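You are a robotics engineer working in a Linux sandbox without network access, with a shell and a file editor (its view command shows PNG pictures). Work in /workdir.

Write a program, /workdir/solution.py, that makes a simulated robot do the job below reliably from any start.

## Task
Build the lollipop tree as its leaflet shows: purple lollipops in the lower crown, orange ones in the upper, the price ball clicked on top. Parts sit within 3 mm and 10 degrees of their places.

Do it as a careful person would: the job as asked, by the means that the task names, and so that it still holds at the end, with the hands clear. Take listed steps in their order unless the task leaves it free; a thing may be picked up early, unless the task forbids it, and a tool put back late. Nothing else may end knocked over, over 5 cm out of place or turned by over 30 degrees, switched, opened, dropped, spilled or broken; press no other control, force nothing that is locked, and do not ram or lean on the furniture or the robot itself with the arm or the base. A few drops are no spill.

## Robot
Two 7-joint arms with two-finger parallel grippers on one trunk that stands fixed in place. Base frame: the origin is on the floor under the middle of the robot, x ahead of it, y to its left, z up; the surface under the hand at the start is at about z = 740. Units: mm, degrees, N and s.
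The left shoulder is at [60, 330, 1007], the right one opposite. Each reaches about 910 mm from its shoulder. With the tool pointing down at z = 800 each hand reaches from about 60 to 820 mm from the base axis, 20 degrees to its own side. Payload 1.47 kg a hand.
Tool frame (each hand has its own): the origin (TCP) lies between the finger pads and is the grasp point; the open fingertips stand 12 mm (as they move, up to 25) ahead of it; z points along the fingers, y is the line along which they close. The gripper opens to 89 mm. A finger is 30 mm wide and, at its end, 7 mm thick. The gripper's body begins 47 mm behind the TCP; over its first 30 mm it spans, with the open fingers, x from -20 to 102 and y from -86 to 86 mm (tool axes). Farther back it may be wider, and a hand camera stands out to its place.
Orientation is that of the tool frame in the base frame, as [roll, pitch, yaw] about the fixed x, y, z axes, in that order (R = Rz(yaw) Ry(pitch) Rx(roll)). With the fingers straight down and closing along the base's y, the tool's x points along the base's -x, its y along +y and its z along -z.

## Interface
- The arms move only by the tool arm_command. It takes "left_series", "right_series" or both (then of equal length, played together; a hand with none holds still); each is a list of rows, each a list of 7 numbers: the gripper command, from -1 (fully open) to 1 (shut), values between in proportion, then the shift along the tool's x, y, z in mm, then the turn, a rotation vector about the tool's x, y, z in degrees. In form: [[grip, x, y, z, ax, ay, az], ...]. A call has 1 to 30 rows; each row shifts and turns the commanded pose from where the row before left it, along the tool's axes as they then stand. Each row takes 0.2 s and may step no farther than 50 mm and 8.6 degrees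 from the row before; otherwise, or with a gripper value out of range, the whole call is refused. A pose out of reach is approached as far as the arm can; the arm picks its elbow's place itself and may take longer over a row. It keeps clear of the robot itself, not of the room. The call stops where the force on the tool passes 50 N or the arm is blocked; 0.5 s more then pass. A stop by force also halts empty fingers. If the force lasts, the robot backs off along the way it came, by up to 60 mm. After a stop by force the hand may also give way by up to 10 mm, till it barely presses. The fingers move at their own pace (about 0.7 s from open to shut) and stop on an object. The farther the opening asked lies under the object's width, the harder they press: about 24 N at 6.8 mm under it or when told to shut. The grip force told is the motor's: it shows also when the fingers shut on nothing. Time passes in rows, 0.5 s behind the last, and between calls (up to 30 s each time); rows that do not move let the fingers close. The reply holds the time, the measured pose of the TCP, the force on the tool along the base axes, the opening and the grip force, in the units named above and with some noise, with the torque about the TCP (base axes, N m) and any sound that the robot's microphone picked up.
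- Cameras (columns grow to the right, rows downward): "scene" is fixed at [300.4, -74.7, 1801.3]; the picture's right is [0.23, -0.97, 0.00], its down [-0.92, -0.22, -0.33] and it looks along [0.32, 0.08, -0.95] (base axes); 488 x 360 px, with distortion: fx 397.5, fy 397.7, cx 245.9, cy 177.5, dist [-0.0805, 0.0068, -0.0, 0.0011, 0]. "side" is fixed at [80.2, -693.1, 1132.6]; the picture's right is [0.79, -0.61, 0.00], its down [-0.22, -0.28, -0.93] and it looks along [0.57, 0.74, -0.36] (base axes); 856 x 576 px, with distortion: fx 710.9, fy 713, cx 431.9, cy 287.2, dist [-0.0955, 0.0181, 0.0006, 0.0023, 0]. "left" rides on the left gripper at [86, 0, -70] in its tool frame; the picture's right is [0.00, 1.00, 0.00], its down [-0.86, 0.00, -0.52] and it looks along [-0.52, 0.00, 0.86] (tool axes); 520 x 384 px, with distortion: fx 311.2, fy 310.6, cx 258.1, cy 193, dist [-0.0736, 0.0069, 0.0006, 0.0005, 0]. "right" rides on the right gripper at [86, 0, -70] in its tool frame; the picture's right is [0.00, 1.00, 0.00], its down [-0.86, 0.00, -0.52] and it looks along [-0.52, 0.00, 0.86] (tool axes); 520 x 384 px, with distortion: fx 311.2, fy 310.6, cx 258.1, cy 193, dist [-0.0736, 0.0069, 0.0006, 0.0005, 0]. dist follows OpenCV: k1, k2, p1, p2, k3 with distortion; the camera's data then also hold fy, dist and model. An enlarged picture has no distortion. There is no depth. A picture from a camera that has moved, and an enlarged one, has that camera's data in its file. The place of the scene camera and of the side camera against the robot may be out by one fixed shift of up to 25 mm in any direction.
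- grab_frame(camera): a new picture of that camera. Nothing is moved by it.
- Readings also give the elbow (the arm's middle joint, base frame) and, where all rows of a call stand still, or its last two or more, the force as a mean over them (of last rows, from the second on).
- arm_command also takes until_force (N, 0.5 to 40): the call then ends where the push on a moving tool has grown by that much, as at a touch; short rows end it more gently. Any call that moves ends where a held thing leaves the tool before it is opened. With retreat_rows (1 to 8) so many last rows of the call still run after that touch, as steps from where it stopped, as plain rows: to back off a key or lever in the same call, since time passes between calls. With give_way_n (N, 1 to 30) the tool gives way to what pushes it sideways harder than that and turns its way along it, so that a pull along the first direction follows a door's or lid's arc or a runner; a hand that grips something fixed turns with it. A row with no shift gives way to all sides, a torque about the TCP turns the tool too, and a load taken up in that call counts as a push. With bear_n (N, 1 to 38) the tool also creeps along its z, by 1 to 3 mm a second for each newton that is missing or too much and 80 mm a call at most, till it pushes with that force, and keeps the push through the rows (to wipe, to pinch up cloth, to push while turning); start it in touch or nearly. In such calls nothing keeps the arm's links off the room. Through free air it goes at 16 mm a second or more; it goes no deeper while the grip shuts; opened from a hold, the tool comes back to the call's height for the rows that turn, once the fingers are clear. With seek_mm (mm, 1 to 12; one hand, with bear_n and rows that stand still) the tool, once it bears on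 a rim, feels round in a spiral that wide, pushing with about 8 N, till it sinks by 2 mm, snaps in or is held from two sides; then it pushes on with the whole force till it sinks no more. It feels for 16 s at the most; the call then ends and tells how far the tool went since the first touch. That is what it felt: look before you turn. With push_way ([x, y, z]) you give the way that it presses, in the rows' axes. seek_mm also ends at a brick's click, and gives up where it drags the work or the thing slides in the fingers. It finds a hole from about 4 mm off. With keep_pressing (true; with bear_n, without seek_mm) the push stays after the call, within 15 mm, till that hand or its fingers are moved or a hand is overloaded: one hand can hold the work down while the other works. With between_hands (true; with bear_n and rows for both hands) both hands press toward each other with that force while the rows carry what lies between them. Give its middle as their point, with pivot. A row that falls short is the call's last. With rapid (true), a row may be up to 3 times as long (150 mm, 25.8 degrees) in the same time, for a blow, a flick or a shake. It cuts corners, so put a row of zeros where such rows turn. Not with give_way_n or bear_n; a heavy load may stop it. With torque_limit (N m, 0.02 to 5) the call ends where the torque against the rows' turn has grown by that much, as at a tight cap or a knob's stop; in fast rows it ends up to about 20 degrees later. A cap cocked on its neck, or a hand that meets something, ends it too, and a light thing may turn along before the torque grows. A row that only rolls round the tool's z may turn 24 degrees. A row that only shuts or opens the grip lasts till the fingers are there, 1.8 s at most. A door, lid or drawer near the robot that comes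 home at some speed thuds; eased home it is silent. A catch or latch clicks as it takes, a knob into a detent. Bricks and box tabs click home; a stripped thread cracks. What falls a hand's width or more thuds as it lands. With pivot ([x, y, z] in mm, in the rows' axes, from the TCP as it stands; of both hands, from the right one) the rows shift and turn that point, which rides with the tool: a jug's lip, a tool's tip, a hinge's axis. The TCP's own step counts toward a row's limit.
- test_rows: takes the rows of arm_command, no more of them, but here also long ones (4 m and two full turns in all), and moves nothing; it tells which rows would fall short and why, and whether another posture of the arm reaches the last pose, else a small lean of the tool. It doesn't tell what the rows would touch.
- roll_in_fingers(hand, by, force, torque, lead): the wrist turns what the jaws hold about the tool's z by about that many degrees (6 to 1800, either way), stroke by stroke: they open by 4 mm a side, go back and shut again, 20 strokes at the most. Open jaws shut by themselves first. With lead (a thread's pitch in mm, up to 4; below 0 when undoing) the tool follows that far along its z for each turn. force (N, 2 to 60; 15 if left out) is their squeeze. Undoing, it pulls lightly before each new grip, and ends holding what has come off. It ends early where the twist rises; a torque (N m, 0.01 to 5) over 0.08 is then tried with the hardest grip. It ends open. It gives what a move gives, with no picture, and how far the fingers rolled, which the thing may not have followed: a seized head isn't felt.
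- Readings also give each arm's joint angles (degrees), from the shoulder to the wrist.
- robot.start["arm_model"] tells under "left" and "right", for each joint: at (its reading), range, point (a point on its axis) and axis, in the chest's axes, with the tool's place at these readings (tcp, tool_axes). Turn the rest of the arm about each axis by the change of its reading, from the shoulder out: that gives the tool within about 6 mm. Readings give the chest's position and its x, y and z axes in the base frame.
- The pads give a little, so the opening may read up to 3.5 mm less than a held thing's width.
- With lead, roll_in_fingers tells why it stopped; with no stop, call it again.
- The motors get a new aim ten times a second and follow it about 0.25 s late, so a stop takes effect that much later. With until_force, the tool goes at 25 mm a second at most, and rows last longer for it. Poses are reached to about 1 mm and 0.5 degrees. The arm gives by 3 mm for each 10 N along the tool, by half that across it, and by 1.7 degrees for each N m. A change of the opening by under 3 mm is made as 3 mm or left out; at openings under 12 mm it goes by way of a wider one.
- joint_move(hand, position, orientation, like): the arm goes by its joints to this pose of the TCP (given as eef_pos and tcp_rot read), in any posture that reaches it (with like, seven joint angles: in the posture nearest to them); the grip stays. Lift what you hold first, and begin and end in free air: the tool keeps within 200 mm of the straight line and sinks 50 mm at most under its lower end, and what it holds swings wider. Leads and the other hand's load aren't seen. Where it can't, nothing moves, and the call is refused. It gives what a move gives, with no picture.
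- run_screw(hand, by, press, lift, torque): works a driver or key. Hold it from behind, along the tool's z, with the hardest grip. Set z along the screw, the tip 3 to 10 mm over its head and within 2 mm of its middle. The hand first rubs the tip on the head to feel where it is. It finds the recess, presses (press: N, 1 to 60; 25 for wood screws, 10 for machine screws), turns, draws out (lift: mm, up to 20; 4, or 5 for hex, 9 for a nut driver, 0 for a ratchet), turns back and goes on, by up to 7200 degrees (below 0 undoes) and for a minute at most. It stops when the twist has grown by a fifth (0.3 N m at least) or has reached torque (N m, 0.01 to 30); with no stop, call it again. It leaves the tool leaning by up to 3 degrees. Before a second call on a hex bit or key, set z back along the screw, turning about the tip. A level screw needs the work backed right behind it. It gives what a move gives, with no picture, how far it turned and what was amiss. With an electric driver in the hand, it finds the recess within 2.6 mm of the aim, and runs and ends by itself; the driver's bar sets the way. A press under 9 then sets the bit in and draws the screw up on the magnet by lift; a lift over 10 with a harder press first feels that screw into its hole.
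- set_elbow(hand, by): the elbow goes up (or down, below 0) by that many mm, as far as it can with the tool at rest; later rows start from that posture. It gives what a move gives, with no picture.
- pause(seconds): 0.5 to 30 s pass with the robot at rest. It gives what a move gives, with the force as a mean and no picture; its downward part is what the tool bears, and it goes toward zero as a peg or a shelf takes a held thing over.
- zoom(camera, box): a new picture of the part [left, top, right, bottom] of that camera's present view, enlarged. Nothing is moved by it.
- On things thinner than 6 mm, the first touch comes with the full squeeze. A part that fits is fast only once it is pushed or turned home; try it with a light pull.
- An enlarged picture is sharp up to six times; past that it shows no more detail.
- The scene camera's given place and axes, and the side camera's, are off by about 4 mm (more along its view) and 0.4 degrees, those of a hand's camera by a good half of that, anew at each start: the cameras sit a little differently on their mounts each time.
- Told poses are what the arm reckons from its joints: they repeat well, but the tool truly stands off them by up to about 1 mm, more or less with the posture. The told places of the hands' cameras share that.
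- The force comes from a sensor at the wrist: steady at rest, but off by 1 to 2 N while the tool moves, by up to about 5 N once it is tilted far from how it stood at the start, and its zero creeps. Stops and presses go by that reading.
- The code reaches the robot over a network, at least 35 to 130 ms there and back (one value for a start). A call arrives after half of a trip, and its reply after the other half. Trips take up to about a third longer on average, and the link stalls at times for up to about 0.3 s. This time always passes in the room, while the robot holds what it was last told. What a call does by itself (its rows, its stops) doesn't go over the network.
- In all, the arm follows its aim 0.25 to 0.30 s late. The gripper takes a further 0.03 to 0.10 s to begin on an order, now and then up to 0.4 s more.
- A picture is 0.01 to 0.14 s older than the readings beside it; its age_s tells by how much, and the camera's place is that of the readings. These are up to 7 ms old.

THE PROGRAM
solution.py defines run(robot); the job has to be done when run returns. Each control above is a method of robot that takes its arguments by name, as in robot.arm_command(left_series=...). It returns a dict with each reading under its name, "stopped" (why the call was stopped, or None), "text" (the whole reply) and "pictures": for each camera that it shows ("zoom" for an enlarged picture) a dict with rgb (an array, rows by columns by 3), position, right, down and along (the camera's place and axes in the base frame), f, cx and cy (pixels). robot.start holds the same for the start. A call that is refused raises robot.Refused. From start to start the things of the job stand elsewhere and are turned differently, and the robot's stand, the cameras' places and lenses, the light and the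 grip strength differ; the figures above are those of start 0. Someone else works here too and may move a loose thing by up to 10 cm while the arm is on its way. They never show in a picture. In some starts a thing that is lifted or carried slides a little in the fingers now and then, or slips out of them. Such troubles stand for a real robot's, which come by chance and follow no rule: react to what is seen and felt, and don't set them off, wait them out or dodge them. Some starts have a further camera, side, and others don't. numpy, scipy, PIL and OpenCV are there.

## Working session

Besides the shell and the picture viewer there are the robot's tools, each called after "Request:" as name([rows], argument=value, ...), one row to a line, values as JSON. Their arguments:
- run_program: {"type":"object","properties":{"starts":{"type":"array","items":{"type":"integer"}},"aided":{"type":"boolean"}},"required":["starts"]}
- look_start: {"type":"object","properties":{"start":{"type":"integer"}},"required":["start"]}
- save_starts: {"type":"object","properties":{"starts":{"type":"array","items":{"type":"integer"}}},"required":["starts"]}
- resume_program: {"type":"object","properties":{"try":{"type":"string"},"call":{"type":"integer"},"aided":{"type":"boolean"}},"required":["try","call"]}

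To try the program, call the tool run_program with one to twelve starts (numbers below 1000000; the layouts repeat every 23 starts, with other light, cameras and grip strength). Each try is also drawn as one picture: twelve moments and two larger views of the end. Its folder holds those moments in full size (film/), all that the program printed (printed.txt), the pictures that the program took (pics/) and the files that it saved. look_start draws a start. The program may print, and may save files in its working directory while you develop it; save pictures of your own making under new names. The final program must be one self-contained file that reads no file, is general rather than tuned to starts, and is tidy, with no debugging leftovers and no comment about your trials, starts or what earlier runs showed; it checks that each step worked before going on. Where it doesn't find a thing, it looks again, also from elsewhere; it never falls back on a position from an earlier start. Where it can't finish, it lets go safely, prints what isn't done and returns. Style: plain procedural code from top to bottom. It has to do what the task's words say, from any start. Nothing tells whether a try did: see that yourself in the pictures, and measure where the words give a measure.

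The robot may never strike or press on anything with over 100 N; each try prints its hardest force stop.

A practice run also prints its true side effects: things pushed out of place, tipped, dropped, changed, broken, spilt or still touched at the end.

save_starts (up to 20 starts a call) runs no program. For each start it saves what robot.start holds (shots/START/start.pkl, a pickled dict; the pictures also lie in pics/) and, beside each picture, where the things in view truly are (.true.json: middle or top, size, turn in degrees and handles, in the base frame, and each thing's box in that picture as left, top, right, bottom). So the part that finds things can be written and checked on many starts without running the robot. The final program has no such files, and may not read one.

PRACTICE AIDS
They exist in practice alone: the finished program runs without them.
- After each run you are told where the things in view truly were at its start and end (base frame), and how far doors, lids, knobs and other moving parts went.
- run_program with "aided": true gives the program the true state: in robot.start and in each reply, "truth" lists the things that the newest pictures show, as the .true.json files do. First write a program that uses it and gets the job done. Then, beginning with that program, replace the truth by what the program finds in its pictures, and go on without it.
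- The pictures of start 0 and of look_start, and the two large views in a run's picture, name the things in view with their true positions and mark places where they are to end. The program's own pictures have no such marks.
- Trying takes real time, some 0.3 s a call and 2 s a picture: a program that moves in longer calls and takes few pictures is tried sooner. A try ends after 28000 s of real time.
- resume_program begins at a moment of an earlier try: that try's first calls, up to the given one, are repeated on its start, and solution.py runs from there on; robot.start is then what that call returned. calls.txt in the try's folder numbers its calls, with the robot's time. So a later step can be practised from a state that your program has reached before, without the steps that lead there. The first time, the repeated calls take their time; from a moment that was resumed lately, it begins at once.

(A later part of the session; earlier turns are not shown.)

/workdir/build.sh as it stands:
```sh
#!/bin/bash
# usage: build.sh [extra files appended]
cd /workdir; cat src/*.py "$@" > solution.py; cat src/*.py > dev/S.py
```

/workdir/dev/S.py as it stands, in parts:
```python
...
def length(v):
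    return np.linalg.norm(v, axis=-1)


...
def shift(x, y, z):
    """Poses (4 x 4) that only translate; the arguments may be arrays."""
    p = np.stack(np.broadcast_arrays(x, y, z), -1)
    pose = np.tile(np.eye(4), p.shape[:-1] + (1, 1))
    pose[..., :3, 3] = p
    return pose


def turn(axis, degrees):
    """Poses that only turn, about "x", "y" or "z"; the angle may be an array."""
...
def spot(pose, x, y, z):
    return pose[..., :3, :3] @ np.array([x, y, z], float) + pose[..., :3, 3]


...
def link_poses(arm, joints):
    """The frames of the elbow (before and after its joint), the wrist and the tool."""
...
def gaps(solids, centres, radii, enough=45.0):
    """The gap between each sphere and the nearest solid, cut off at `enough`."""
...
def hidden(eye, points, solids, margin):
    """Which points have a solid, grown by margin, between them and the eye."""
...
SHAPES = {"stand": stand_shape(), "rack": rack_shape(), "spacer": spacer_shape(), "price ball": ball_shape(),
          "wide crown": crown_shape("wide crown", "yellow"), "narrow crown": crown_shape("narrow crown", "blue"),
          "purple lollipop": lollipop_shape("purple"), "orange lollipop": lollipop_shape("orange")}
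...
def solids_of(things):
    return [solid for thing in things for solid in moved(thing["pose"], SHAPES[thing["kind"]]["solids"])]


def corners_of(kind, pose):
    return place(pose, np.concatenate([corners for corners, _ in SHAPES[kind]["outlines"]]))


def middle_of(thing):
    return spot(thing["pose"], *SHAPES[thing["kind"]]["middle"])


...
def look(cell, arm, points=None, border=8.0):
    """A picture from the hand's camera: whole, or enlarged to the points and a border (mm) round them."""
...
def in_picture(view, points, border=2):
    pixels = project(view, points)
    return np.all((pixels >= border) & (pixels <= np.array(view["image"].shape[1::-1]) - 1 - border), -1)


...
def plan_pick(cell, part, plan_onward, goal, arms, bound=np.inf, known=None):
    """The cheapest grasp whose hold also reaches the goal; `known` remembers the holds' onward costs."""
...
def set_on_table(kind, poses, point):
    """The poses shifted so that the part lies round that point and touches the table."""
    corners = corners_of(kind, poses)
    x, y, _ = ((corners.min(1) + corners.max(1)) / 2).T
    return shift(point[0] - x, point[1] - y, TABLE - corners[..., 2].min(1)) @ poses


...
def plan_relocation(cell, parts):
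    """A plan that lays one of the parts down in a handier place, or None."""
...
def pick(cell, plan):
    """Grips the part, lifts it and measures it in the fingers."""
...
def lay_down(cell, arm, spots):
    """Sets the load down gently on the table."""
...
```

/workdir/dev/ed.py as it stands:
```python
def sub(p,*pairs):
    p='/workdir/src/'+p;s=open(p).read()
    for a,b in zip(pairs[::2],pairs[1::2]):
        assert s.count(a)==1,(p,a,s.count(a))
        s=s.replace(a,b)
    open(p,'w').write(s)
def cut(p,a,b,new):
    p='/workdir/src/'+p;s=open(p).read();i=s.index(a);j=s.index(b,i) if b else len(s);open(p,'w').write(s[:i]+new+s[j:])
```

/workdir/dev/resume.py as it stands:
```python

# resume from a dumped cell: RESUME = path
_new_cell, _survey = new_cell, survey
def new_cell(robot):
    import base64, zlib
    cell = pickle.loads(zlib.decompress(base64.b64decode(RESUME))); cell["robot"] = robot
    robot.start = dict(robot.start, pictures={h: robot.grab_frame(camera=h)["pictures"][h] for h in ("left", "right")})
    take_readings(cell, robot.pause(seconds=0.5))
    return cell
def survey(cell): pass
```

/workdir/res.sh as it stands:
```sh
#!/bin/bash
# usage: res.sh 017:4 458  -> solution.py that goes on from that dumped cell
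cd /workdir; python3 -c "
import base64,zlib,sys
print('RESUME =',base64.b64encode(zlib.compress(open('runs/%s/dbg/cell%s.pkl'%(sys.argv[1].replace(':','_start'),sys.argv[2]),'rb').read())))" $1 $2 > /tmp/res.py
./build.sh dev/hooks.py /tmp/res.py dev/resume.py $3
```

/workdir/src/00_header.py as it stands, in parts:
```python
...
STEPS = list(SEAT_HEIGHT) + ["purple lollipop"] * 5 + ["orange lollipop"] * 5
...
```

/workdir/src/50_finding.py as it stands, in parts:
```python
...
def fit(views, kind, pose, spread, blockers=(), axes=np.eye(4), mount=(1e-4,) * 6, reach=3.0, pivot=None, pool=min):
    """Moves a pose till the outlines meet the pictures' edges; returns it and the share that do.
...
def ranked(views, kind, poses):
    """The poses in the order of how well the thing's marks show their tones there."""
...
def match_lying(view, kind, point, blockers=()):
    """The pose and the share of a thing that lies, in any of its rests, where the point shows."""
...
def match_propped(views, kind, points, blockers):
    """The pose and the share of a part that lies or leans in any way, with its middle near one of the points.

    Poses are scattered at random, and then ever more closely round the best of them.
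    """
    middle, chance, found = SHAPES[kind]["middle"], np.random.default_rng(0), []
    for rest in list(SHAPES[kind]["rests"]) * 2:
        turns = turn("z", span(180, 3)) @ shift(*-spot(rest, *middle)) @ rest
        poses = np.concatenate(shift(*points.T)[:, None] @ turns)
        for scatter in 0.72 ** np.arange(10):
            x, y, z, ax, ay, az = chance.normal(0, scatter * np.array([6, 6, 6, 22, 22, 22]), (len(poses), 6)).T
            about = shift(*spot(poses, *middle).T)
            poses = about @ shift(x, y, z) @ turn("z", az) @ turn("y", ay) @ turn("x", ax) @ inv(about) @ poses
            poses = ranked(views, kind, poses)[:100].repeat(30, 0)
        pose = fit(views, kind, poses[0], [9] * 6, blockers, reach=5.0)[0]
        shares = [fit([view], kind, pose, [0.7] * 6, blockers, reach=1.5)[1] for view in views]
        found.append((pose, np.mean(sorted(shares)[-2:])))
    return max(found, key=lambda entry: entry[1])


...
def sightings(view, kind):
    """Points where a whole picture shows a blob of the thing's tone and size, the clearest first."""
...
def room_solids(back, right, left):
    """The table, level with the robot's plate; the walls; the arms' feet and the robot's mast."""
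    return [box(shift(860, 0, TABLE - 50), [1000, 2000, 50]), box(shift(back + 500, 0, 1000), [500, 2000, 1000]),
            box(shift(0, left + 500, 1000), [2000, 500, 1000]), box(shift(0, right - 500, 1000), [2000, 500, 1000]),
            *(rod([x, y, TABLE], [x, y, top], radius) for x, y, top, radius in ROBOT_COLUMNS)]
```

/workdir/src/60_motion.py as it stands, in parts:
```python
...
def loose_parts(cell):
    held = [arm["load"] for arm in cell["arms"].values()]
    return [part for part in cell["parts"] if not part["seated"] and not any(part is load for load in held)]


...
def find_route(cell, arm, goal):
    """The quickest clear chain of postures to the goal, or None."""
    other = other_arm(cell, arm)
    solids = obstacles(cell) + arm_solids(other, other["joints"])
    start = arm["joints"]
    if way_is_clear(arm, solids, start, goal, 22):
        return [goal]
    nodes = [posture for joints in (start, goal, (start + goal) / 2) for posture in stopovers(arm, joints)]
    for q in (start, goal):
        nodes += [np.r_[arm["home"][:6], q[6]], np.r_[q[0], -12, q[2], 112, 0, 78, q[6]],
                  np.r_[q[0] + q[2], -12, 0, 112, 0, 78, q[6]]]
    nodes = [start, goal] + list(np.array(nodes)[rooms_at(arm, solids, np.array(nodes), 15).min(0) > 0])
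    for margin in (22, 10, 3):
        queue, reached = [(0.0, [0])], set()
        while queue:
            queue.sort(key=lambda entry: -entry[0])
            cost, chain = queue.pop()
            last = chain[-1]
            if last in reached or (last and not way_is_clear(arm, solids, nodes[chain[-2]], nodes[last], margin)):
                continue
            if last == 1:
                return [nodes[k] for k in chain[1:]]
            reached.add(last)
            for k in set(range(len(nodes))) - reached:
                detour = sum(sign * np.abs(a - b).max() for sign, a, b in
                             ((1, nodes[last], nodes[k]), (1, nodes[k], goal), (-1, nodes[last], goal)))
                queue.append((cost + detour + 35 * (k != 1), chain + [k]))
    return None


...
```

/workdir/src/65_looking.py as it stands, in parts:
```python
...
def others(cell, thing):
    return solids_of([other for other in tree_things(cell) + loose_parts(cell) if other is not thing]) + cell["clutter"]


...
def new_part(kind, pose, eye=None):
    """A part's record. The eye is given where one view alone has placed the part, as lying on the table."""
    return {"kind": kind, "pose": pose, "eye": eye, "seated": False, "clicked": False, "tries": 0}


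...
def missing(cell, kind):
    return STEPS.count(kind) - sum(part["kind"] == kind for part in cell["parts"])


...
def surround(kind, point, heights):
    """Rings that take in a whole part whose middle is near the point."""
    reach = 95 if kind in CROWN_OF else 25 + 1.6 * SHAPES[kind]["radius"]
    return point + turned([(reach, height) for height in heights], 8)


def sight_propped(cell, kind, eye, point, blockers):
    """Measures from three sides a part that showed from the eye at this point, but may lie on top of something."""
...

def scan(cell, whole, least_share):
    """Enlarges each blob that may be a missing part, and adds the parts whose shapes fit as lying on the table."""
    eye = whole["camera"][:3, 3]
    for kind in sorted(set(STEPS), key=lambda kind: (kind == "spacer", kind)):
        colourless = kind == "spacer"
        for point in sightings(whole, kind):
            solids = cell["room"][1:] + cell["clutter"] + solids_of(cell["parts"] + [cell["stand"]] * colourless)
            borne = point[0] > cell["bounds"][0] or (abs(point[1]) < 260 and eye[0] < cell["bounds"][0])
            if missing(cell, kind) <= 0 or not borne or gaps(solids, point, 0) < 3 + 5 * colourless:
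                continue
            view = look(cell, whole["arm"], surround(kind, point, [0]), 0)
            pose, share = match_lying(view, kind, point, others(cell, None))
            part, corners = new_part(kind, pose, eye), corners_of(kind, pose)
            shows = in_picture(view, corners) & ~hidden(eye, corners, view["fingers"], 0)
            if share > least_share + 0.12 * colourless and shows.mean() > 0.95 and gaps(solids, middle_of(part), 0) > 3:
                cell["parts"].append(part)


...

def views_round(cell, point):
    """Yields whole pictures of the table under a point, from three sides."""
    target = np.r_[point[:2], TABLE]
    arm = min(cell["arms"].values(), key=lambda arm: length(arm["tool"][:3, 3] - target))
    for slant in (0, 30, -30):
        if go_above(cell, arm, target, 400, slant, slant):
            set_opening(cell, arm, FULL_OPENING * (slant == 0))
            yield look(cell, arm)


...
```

View /tmp/o.png

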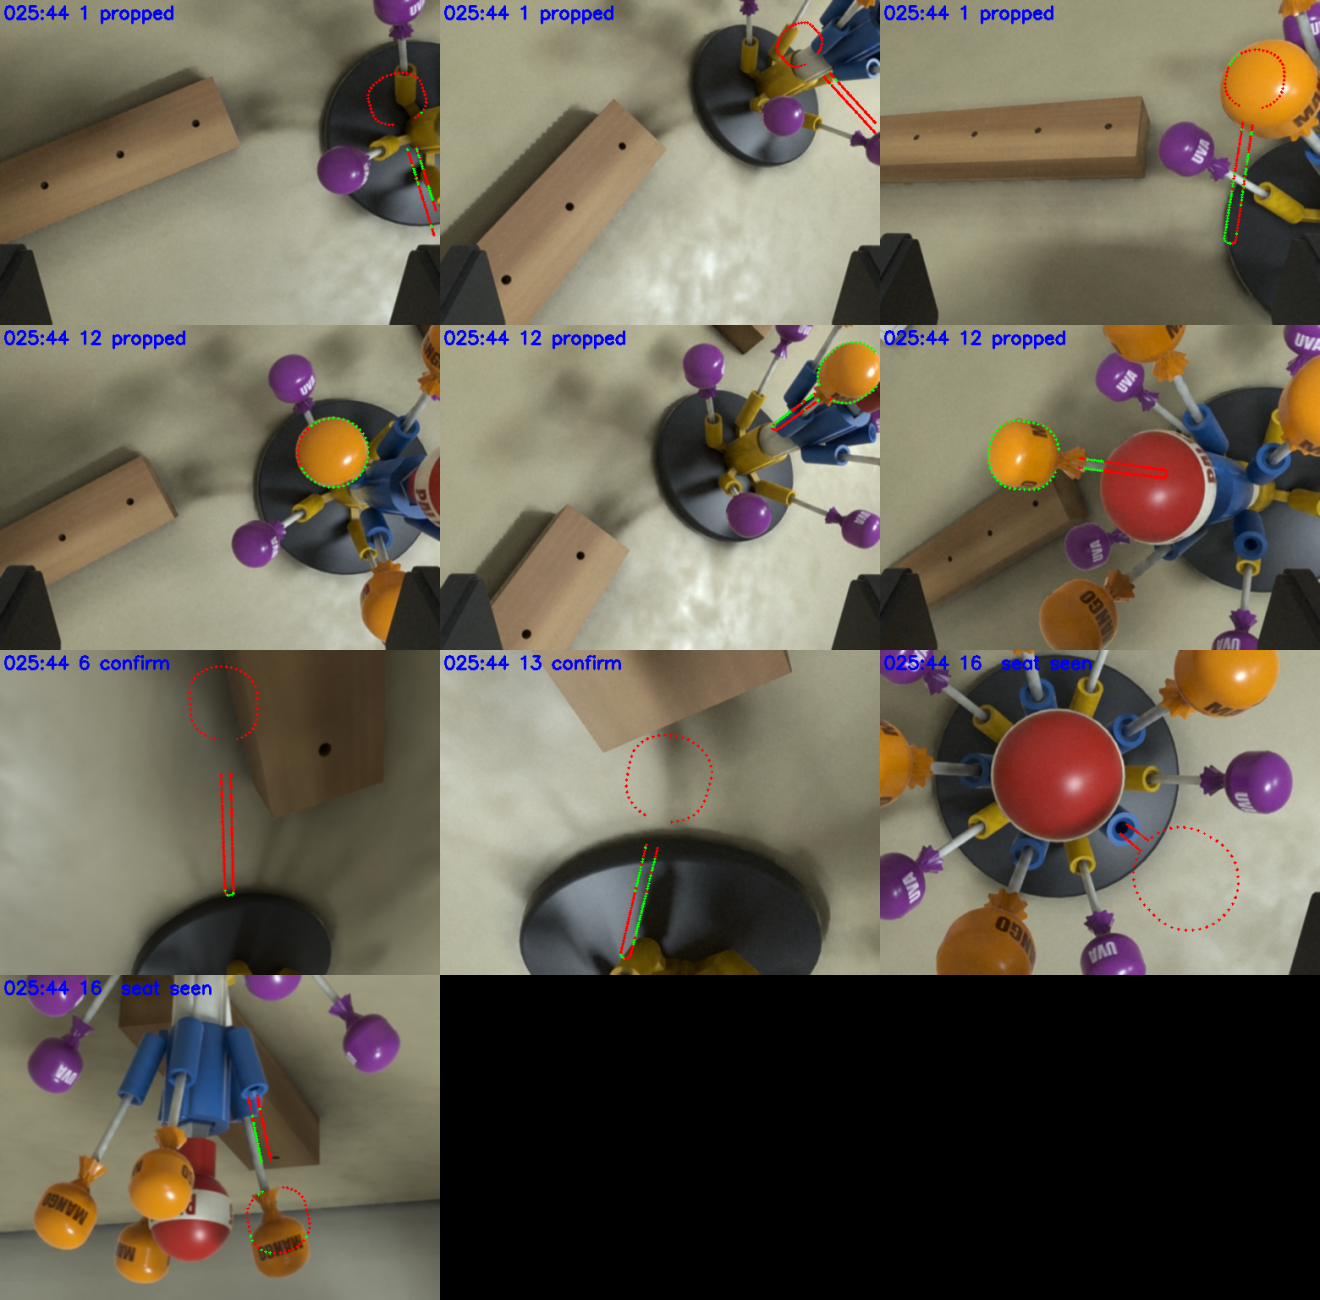

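```bash
cd /workdir && python3 - <<'EOF'
import sys; sys.path.insert(0,'dev')
from ed import *
sub('50_finding.py','''            poses = ranked(views, kind, poses)[:100].repeat(30, 0)
''','''            free = gaps(blockers, spot(poses, *middle), 0) > 3
            poses = ranked(views, kind, poses[free == free.max()])[:100].repeat(30, 0)
''')
cut('65_looking.py','def scan(cell','def views_round','''def blobs(cell, whole):
    """Yields (kind, point) for each blob in a whole picture that may be a missing part."""
    for kind in sorted(set(STEPS), key=lambda kind: (kind == "spacer", kind)):
        for point in sightings(whole, kind) if missing(cell, kind) else ():
            known = cell["room"][1:] + solids_of([part for part in cell["parts"] if part["kind"] == kind])
            if missing(cell, kind) and not hidden(whole["camera"][:3, 3], point[None], known, 3)[0]:
                yield kind, point


def scan(cell, whole, least_share):
    """Enlarges each blob, and adds the parts whose shapes fit as lying on the table."""
    eye = whole["camera"][:3, 3]
    for kind, point in blobs(cell, whole):
        colourless = kind == "spacer"
        solids = cell["room"][1:] + cell["clutter"] + solids_of(cell["parts"] + [cell["stand"]] * colourless)
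        borne = point[0] > cell["bounds"][0] or (abs(point[1]) < 260 and eye[0] < cell["bounds"][0])
        if borne and gaps(solids, point, 0) >= 3 + 5 * colourless:
            view = look(cell, whole["arm"], surround(kind, point, [0]), 0)
            pose, share = match_lying(view, kind, point, others(cell, None))
            part, corners = new_part(kind, pose, eye), corners_of(kind, pose)
            shows = in_picture(view, corners) & ~hidden(eye, corners, view["fingers"], 0)
            if share > least_share + 0.12 * colourless and shows.mean() > 0.95 and gaps(solids, middle_of(part), 0) > 3:
                cell["parts"].append(part)


def scan_tops(cell, whole, tried):
    """Measures each blob that shows on top of other things, and adds the parts whose shapes fit."""
    eye = whole["camera"][:3, 3]
    for kind, point in blobs(cell, whole):
        untried = all(length(point - other) > 25 for other in tried[kind])
        if untried and hidden(eye, point[None], others(cell, None), 1.5 * SHAPES[kind]["radius"])[0]:
            tried[kind].append(point)
            pose = sight_propped(cell, kind, eye, point, others(cell, None))
            if pose is not None and gaps(solids_of(cell["parts"]), spot(pose, *SHAPES[kind]["middle"]), 0) > 3:
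                cell["parts"].append(new_part(kind, pose))


''')
sub('60_motion.py','''    """The quickest clear chain of postures to the goal, or None."""''','''    """The quickest clear chain of postures to the goal, which keeps a load low, or None."""''',
'''    for margin in (22, 10, 3):
''','''    heights = link_poses(arm, np.array(nodes))[3][:, 2, 3]
    stops = 35 + bool(arm["load"]) * np.maximum(heights - heights[:2].max(), 0) / 2
    for margin in (22, 10, 3):
''','35 * (k != 1)','stops[k] * (k != 1)')
EOF
python3 dev/one.py 024:28 560 | cut -c1-100
cat > /tmp/x.py <<'EOF'
def survey(cell):
    cell["room"] = room_solids(*cell["bounds"][1:]) + cell["room"][4:]
    for point in ([90, 60], [540, 250]):
        part = loose_parts(cell)[0]
        kind = part["kind"]
        poses = set_on_table(kind, turn("z", range(0, 360, 30)) @ SHAPES[kind]["rests"][0], point)
        if point[0] > 200:
            s = cell["stand"]["pose"]
            poses = shift(0, 0, 14) @ set_on_table(kind, turn("z", [170, 190]) @ SHAPES[kind]["rests"][0], s[:2, 3] + [-90, 0])
            poses = shift(0, 0, 34) @ set_on_table(kind, turn("z", [90, 270]) @ SHAPES[kind]["rests"][0], point)
        poses = np.concatenate([p @ turn("z", range(0, 360, 12)) for p in poses])
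        plan = plan_pick(cell, part, plan_laying, (poses, np.zeros(len(poses))), cell["arms"].values())
        pick(cell, plan); lay_down(cell, plan["arm"], plan["goal"])
        cell["parts"] = [p for p in cell["parts"] if p is not part]
EOF
```

```text
.. out0.6 seen.99,-0.9,4d
576/411 ora r c5.3 [551 -40] a45 sk20 roll3 S.. out-1.0 seen.90,-1.3,2d
612/437 ora r LAYING c9.7 [ 894 -337] a113 sk-40 roll4 LAID
655/457 ora l c1.7 [353  0] a-68 S.. out-0.4 seen.00,0.5,4d seen.00,0.7,0d seen.98,-0.8,3d seen.94,-
```

```bash
cd /workdir && ./res.sh 024:28 411 /tmp/x.py
```

```text
(no output)
```

Request:
resume_program(try="024_start28", call=411)

```text
start 28: the program crashed; ended at 607 s after 21 calls; force stops 0; side effects: lolly orange is still touched; picture: runs/026_start28/film.png
truly, at the start (base frame, mm): black tree stand middle [691.0, -58.0, 817.0], turned 166.0 degrees; wide crown middle [755.0, 364.0, 761.0], turned 67.0 degrees; lollipop middle [700.0, 184.0, 748.0], turned -51.0 degrees; lollipop middle [436.0, 235.0, 748.0], turned 53.0 degrees; lollipop middle [601.0, 101.0, 748.0], turned 168.0 degrees; lollipop middle [507.0, -162.0, 748.0], turned 159.0 degrees; lollipop middle [376.0, -230.0, 748.0], turned 33.0 degrees; narrow crown middle [685.0, -231.0, 761.0], turned -116.0 degrees; lollipop middle [728.0, 72.0, 748.0], turned -104.0 degrees; lollipop middle [357.0, 18.0, 748.0], turned 173.0 degrees; lollipop middle [632.0, -461.0, 748.0], turned -156.0 degrees; lollipop middle [537.0, -9.0, 748.0], turned 21.0 degrees; lollipop middle [862.0, -323.0, 748.0], turned 67.0 degrees; white spacer middle [627.0, 402.0, 755.0], turned 159.0 degrees; red price ball middle [470.0, -466.0, 764.0], turned -59.0 degrees;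 wooden lollipop rack middle [540.0, 205.0, 756.0], turned -90.0 degrees
truly, at the end (base frame, mm): black tree stand middle [691.0, -58.0, 817.0], turned 166.0 degrees; wide crown middle [695.0, -55.0, 781.0], turned 23.0 degrees; lollipop middle [661.0, -108.0, 805.0], turned 89.0 degrees; lollipop middle [746.0, -34.0, 805.0], turned 39.0 degrees; lollipop middle [686.0, 2.0, 805.0], turned 160.0 degrees; lollipop middle [634.0, -44.0, 805.0], turned 151.0 degrees; lollipop middle [730.0, -102.0, 805.0], turned 172.0 degrees; narrow crown middle [693.0, -55.0, 853.0], turned -119.0 degrees; lollipop middle [711.0, -23.0, 883.0], turned 7.0 degrees; lollipop middle [730.0, -65.0, 882.0], turned 76.0 degrees; lollipop middle [697.0, -97.0, 882.0], turned -177.0 degrees; lollipop middle [92.0, 57.0, 748.0], turned -120.0 degrees; lollipop middle [862.0, -323.0, 748.0], turned 67.0 degrees; white spacer middle [691.0, -57.0, 817.0], turned 23.0 degrees; red price ball middle [691.0, -58.0, 906.0], turned -21.0 degrees; thick gum packet middle [541.0, -553.0, 758.0], turned 0.0 degrees
Traceback (most recent call last):
  File "solution.py", line 2072, in run
    survey(cell)
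    ~~~~~~^^^^^^
  File "solution.py", line 2161, in survey
    pick(cell, plan); lay_down(cell, plan["arm"], plan["goal"])
    ~~~~^^^^^^^^^^^^
  File "solution.py", line 1756, in pick
    plan = hover_over(cell, plan)
  File "solution.py", line 1737, in hover_over
    arm, part = plan["arm"], plan["part"]
                ~~~~^^^^^^^
TypeError: 'NoneType' object is not subscriptable
```

```bash
cd /workdir && python3 dev/one.py 026:28 | cut -c1-160
```

```text
 l LAYING c1.4 [549 -41] a-98 LAID
```

```bash
cd /workdir && python3 - <<'EOF'
s=open('/tmp/x.py').read()
s=s.replace('''        if point[0] > 200:
''','''        if point[0] > 200:
            plan = plan_relocation(cell, [part]); pick(cell, plan); lay_down(cell, plan["arm"], plan["goal"])
''')
open('/tmp/x.py','w').write(s)
EOF
./res.sh 024:28 411 /tmp/x.py
```

```text
(no output)
```

Request:
resume_program(try="024_start28", call=411)

```text
start 28: the program ran to its end; ended at 877 s after 209 calls; force stops 0; side effects: none; picture: runs/027_start28/film.png
truly, at the start (base frame, mm): black tree stand middle [691.0, -58.0, 817.0], turned 166.0 degrees; wide crown middle [755.0, 364.0, 761.0], turned 67.0 degrees; lollipop middle [700.0, 184.0, 748.0], turned -51.0 degrees; lollipop middle [436.0, 235.0, 748.0], turned 53.0 degrees; lollipop middle [601.0, 101.0, 748.0], turned 168.0 degrees; lollipop middle [507.0, -162.0, 748.0], turned 159.0 degrees; lollipop middle [376.0, -230.0, 748.0], turned 33.0 degrees; narrow crown middle [685.0, -231.0, 761.0], turned -116.0 degrees; lollipop middle [728.0, 72.0, 748.0], turned -104.0 degrees; lollipop middle [357.0, 18.0, 748.0], turned 173.0 degrees; lollipop middle [632.0, -461.0, 748.0], turned -156.0 degrees; lollipop middle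 [537.0, -9.0, 748.0], turned 21.0 degrees; lollipop middle [862.0, -323.0, 748.0], turned 67.0 degrees; white spacer middle [627.0, 402.0, 755.0], turned 159.0 degrees; red price ball middle [470.0, -466.0, 764.0], turned -59.0 degrees; wooden lollipop rack middle [540.0, 205.0, 756.0], turned -90.0 degrees
truly, at the end (base frame, mm): black tree stand middle [691.0, -58.0, 817.0], turned 166.0 degrees; wide crown middle [696.0, -56.0, 781.0], turned 23.0 degrees; lollipop middle [662.0, -108.0, 805.0], turned 89.0 degrees; lollipop middle [746.0, -34.0, 805.0], turned 39.0 degrees; lollipop middle [686.0, 1.0, 805.0], turned 161.0 degrees; lollipop middle [634.0, -44.0, 805.0], turned 152.0 degrees; lollipop middle [731.0, -102.0, 805.0], turned 171.0 degrees; narrow crown middle [693.0, -55.0, 853.0], turned -121.0 degrees; lollipop middle [712.0, -24.0, 883.0], turned 7.0 degrees; lollipop middle [730.0, -66.0, 883.0], turned 74.0 degrees; lollipop middle [696.0, -97.0, 883.0], turned -180.0 degrees; lollipop middle [656.0, -73.0, 883.0], turned 112.0 degrees; lollipop middle [666.0, -28.0, 883.0], turned -10.0 degrees; white spacer middle [692.0, -58.0, 817.0], turned 23.0 degrees; red price ball middle [691.0, -58.0, 906.0], turned -21.0 degrees; wooden lollipop rack middle [540.0, 205.0, 756.0], turned -90.0 degrees
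809 Trying again: the left arm finds no clear way
809 Trying again: the left arm finds no clear way
809 Trying again: the left arm finds no clear way
876 The tree is built.
```

```bash
cd /workdir && python3 dev/one.py 027:28 | cut -c1-160
```

```text
 l LAYING c1.4 [549 -41] a-98 LAID r LAYING c9.1 [ 897 -337] a112 sk-40 roll3 LAID l LAYING c0.7 [354  1] a-82 LAID
714/83 propped orange lollipop [546.0 212.0 752.9] 0.95 #10
728/91 propped orange lollipop [537.0 -694.0 752.9] 0.16 #11
738/98 propped orange lollipop [615.0 -601.0 752.9] 0.14 #12
770/120 ora l c2.8 [538 215] a-75 S.. out-1.2 seen.96,-0.5,4d
806/145 ora !809  the left arm finds no clear way!
809/146 ora !809  the left arm finds no clear way!
809/146 ora !809  the left arm finds no clear way!
809/146 ora l c5.7 [60 74] a-82 roll12 S REF.. out-0.2 seen.96,-0.5,4d seen.00,0.5,0d seen.97,-0.7,3d seen.97,0.0,2d seen.96,-0.6,4d seen.95,-1.1,4d seen.94,-0.
```

```bash
cd /workdir && ls && ls src dev && wc -l src/*.py && cat final.sh build.sh && ./final.sh && wc -l solution.py && grep -n 'trace\|describe\|dev_' solution.py; awk 'length>120' solution.py | wc -l
```

```text
build.sh
dev
final.sh
mont.py
old
pics
res.sh
runs
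shots
solution.py
src
start0
sumr.sh
dev:
S.py
collect.py
collect2.py
ed.py
hdr.py
hooks.py
hs.py
lib0.py
lib1.py
lib2.py
one.py
resume.py
showshots.py
t1.py
t10.py
t11.py
t12.py
t13.py
t14.py
t15.py
t16.py
t17.py
t2.py
t20.py
t21.py
t22.py
t23.py
t24.py
t25.py
t26.py
t27.py
t28.py
t3.py
t4.py
t5.py
t6.py
t7.py
t_prop.py
tp.py
tp2.py
x_depth.py

src:
00_header.py
10_geometry.py
20_kinematics.py
30_solids.py
35_shapes.py
40_pictures.py
50_finding.py
60_motion.py
65_looking.py
70_planning.py
80_steps.py
90_run.py
    44 src/00_header.py
    70 src/10_geometry.py
    68 src/20_kinematics.py
    86 src/30_solids.py
   153 src/35_shapes.py
   127 src/40_pictures.py
   308 src/50_finding.py
   301 src/60_motion.py
   218 src/65_looking.py
   304 src/70_planning.py
   341 src/80_steps.py
    68 src/90_run.py
  2088 total
#!/bin/sh
cd /workdir && cat src/*.py | grep -v '# dev$' > solution.py && python3 -c "import ast;ast.parse(open('solution.py').read())" && wc -l solution.py
#!/bin/bash
# usage: build.sh [extra files appended]
cd /workdir; cat src/*.py "$@" > solution.py; cat src/*.py > dev/S.py
2068 solution.py
2068 solution.py
0
```

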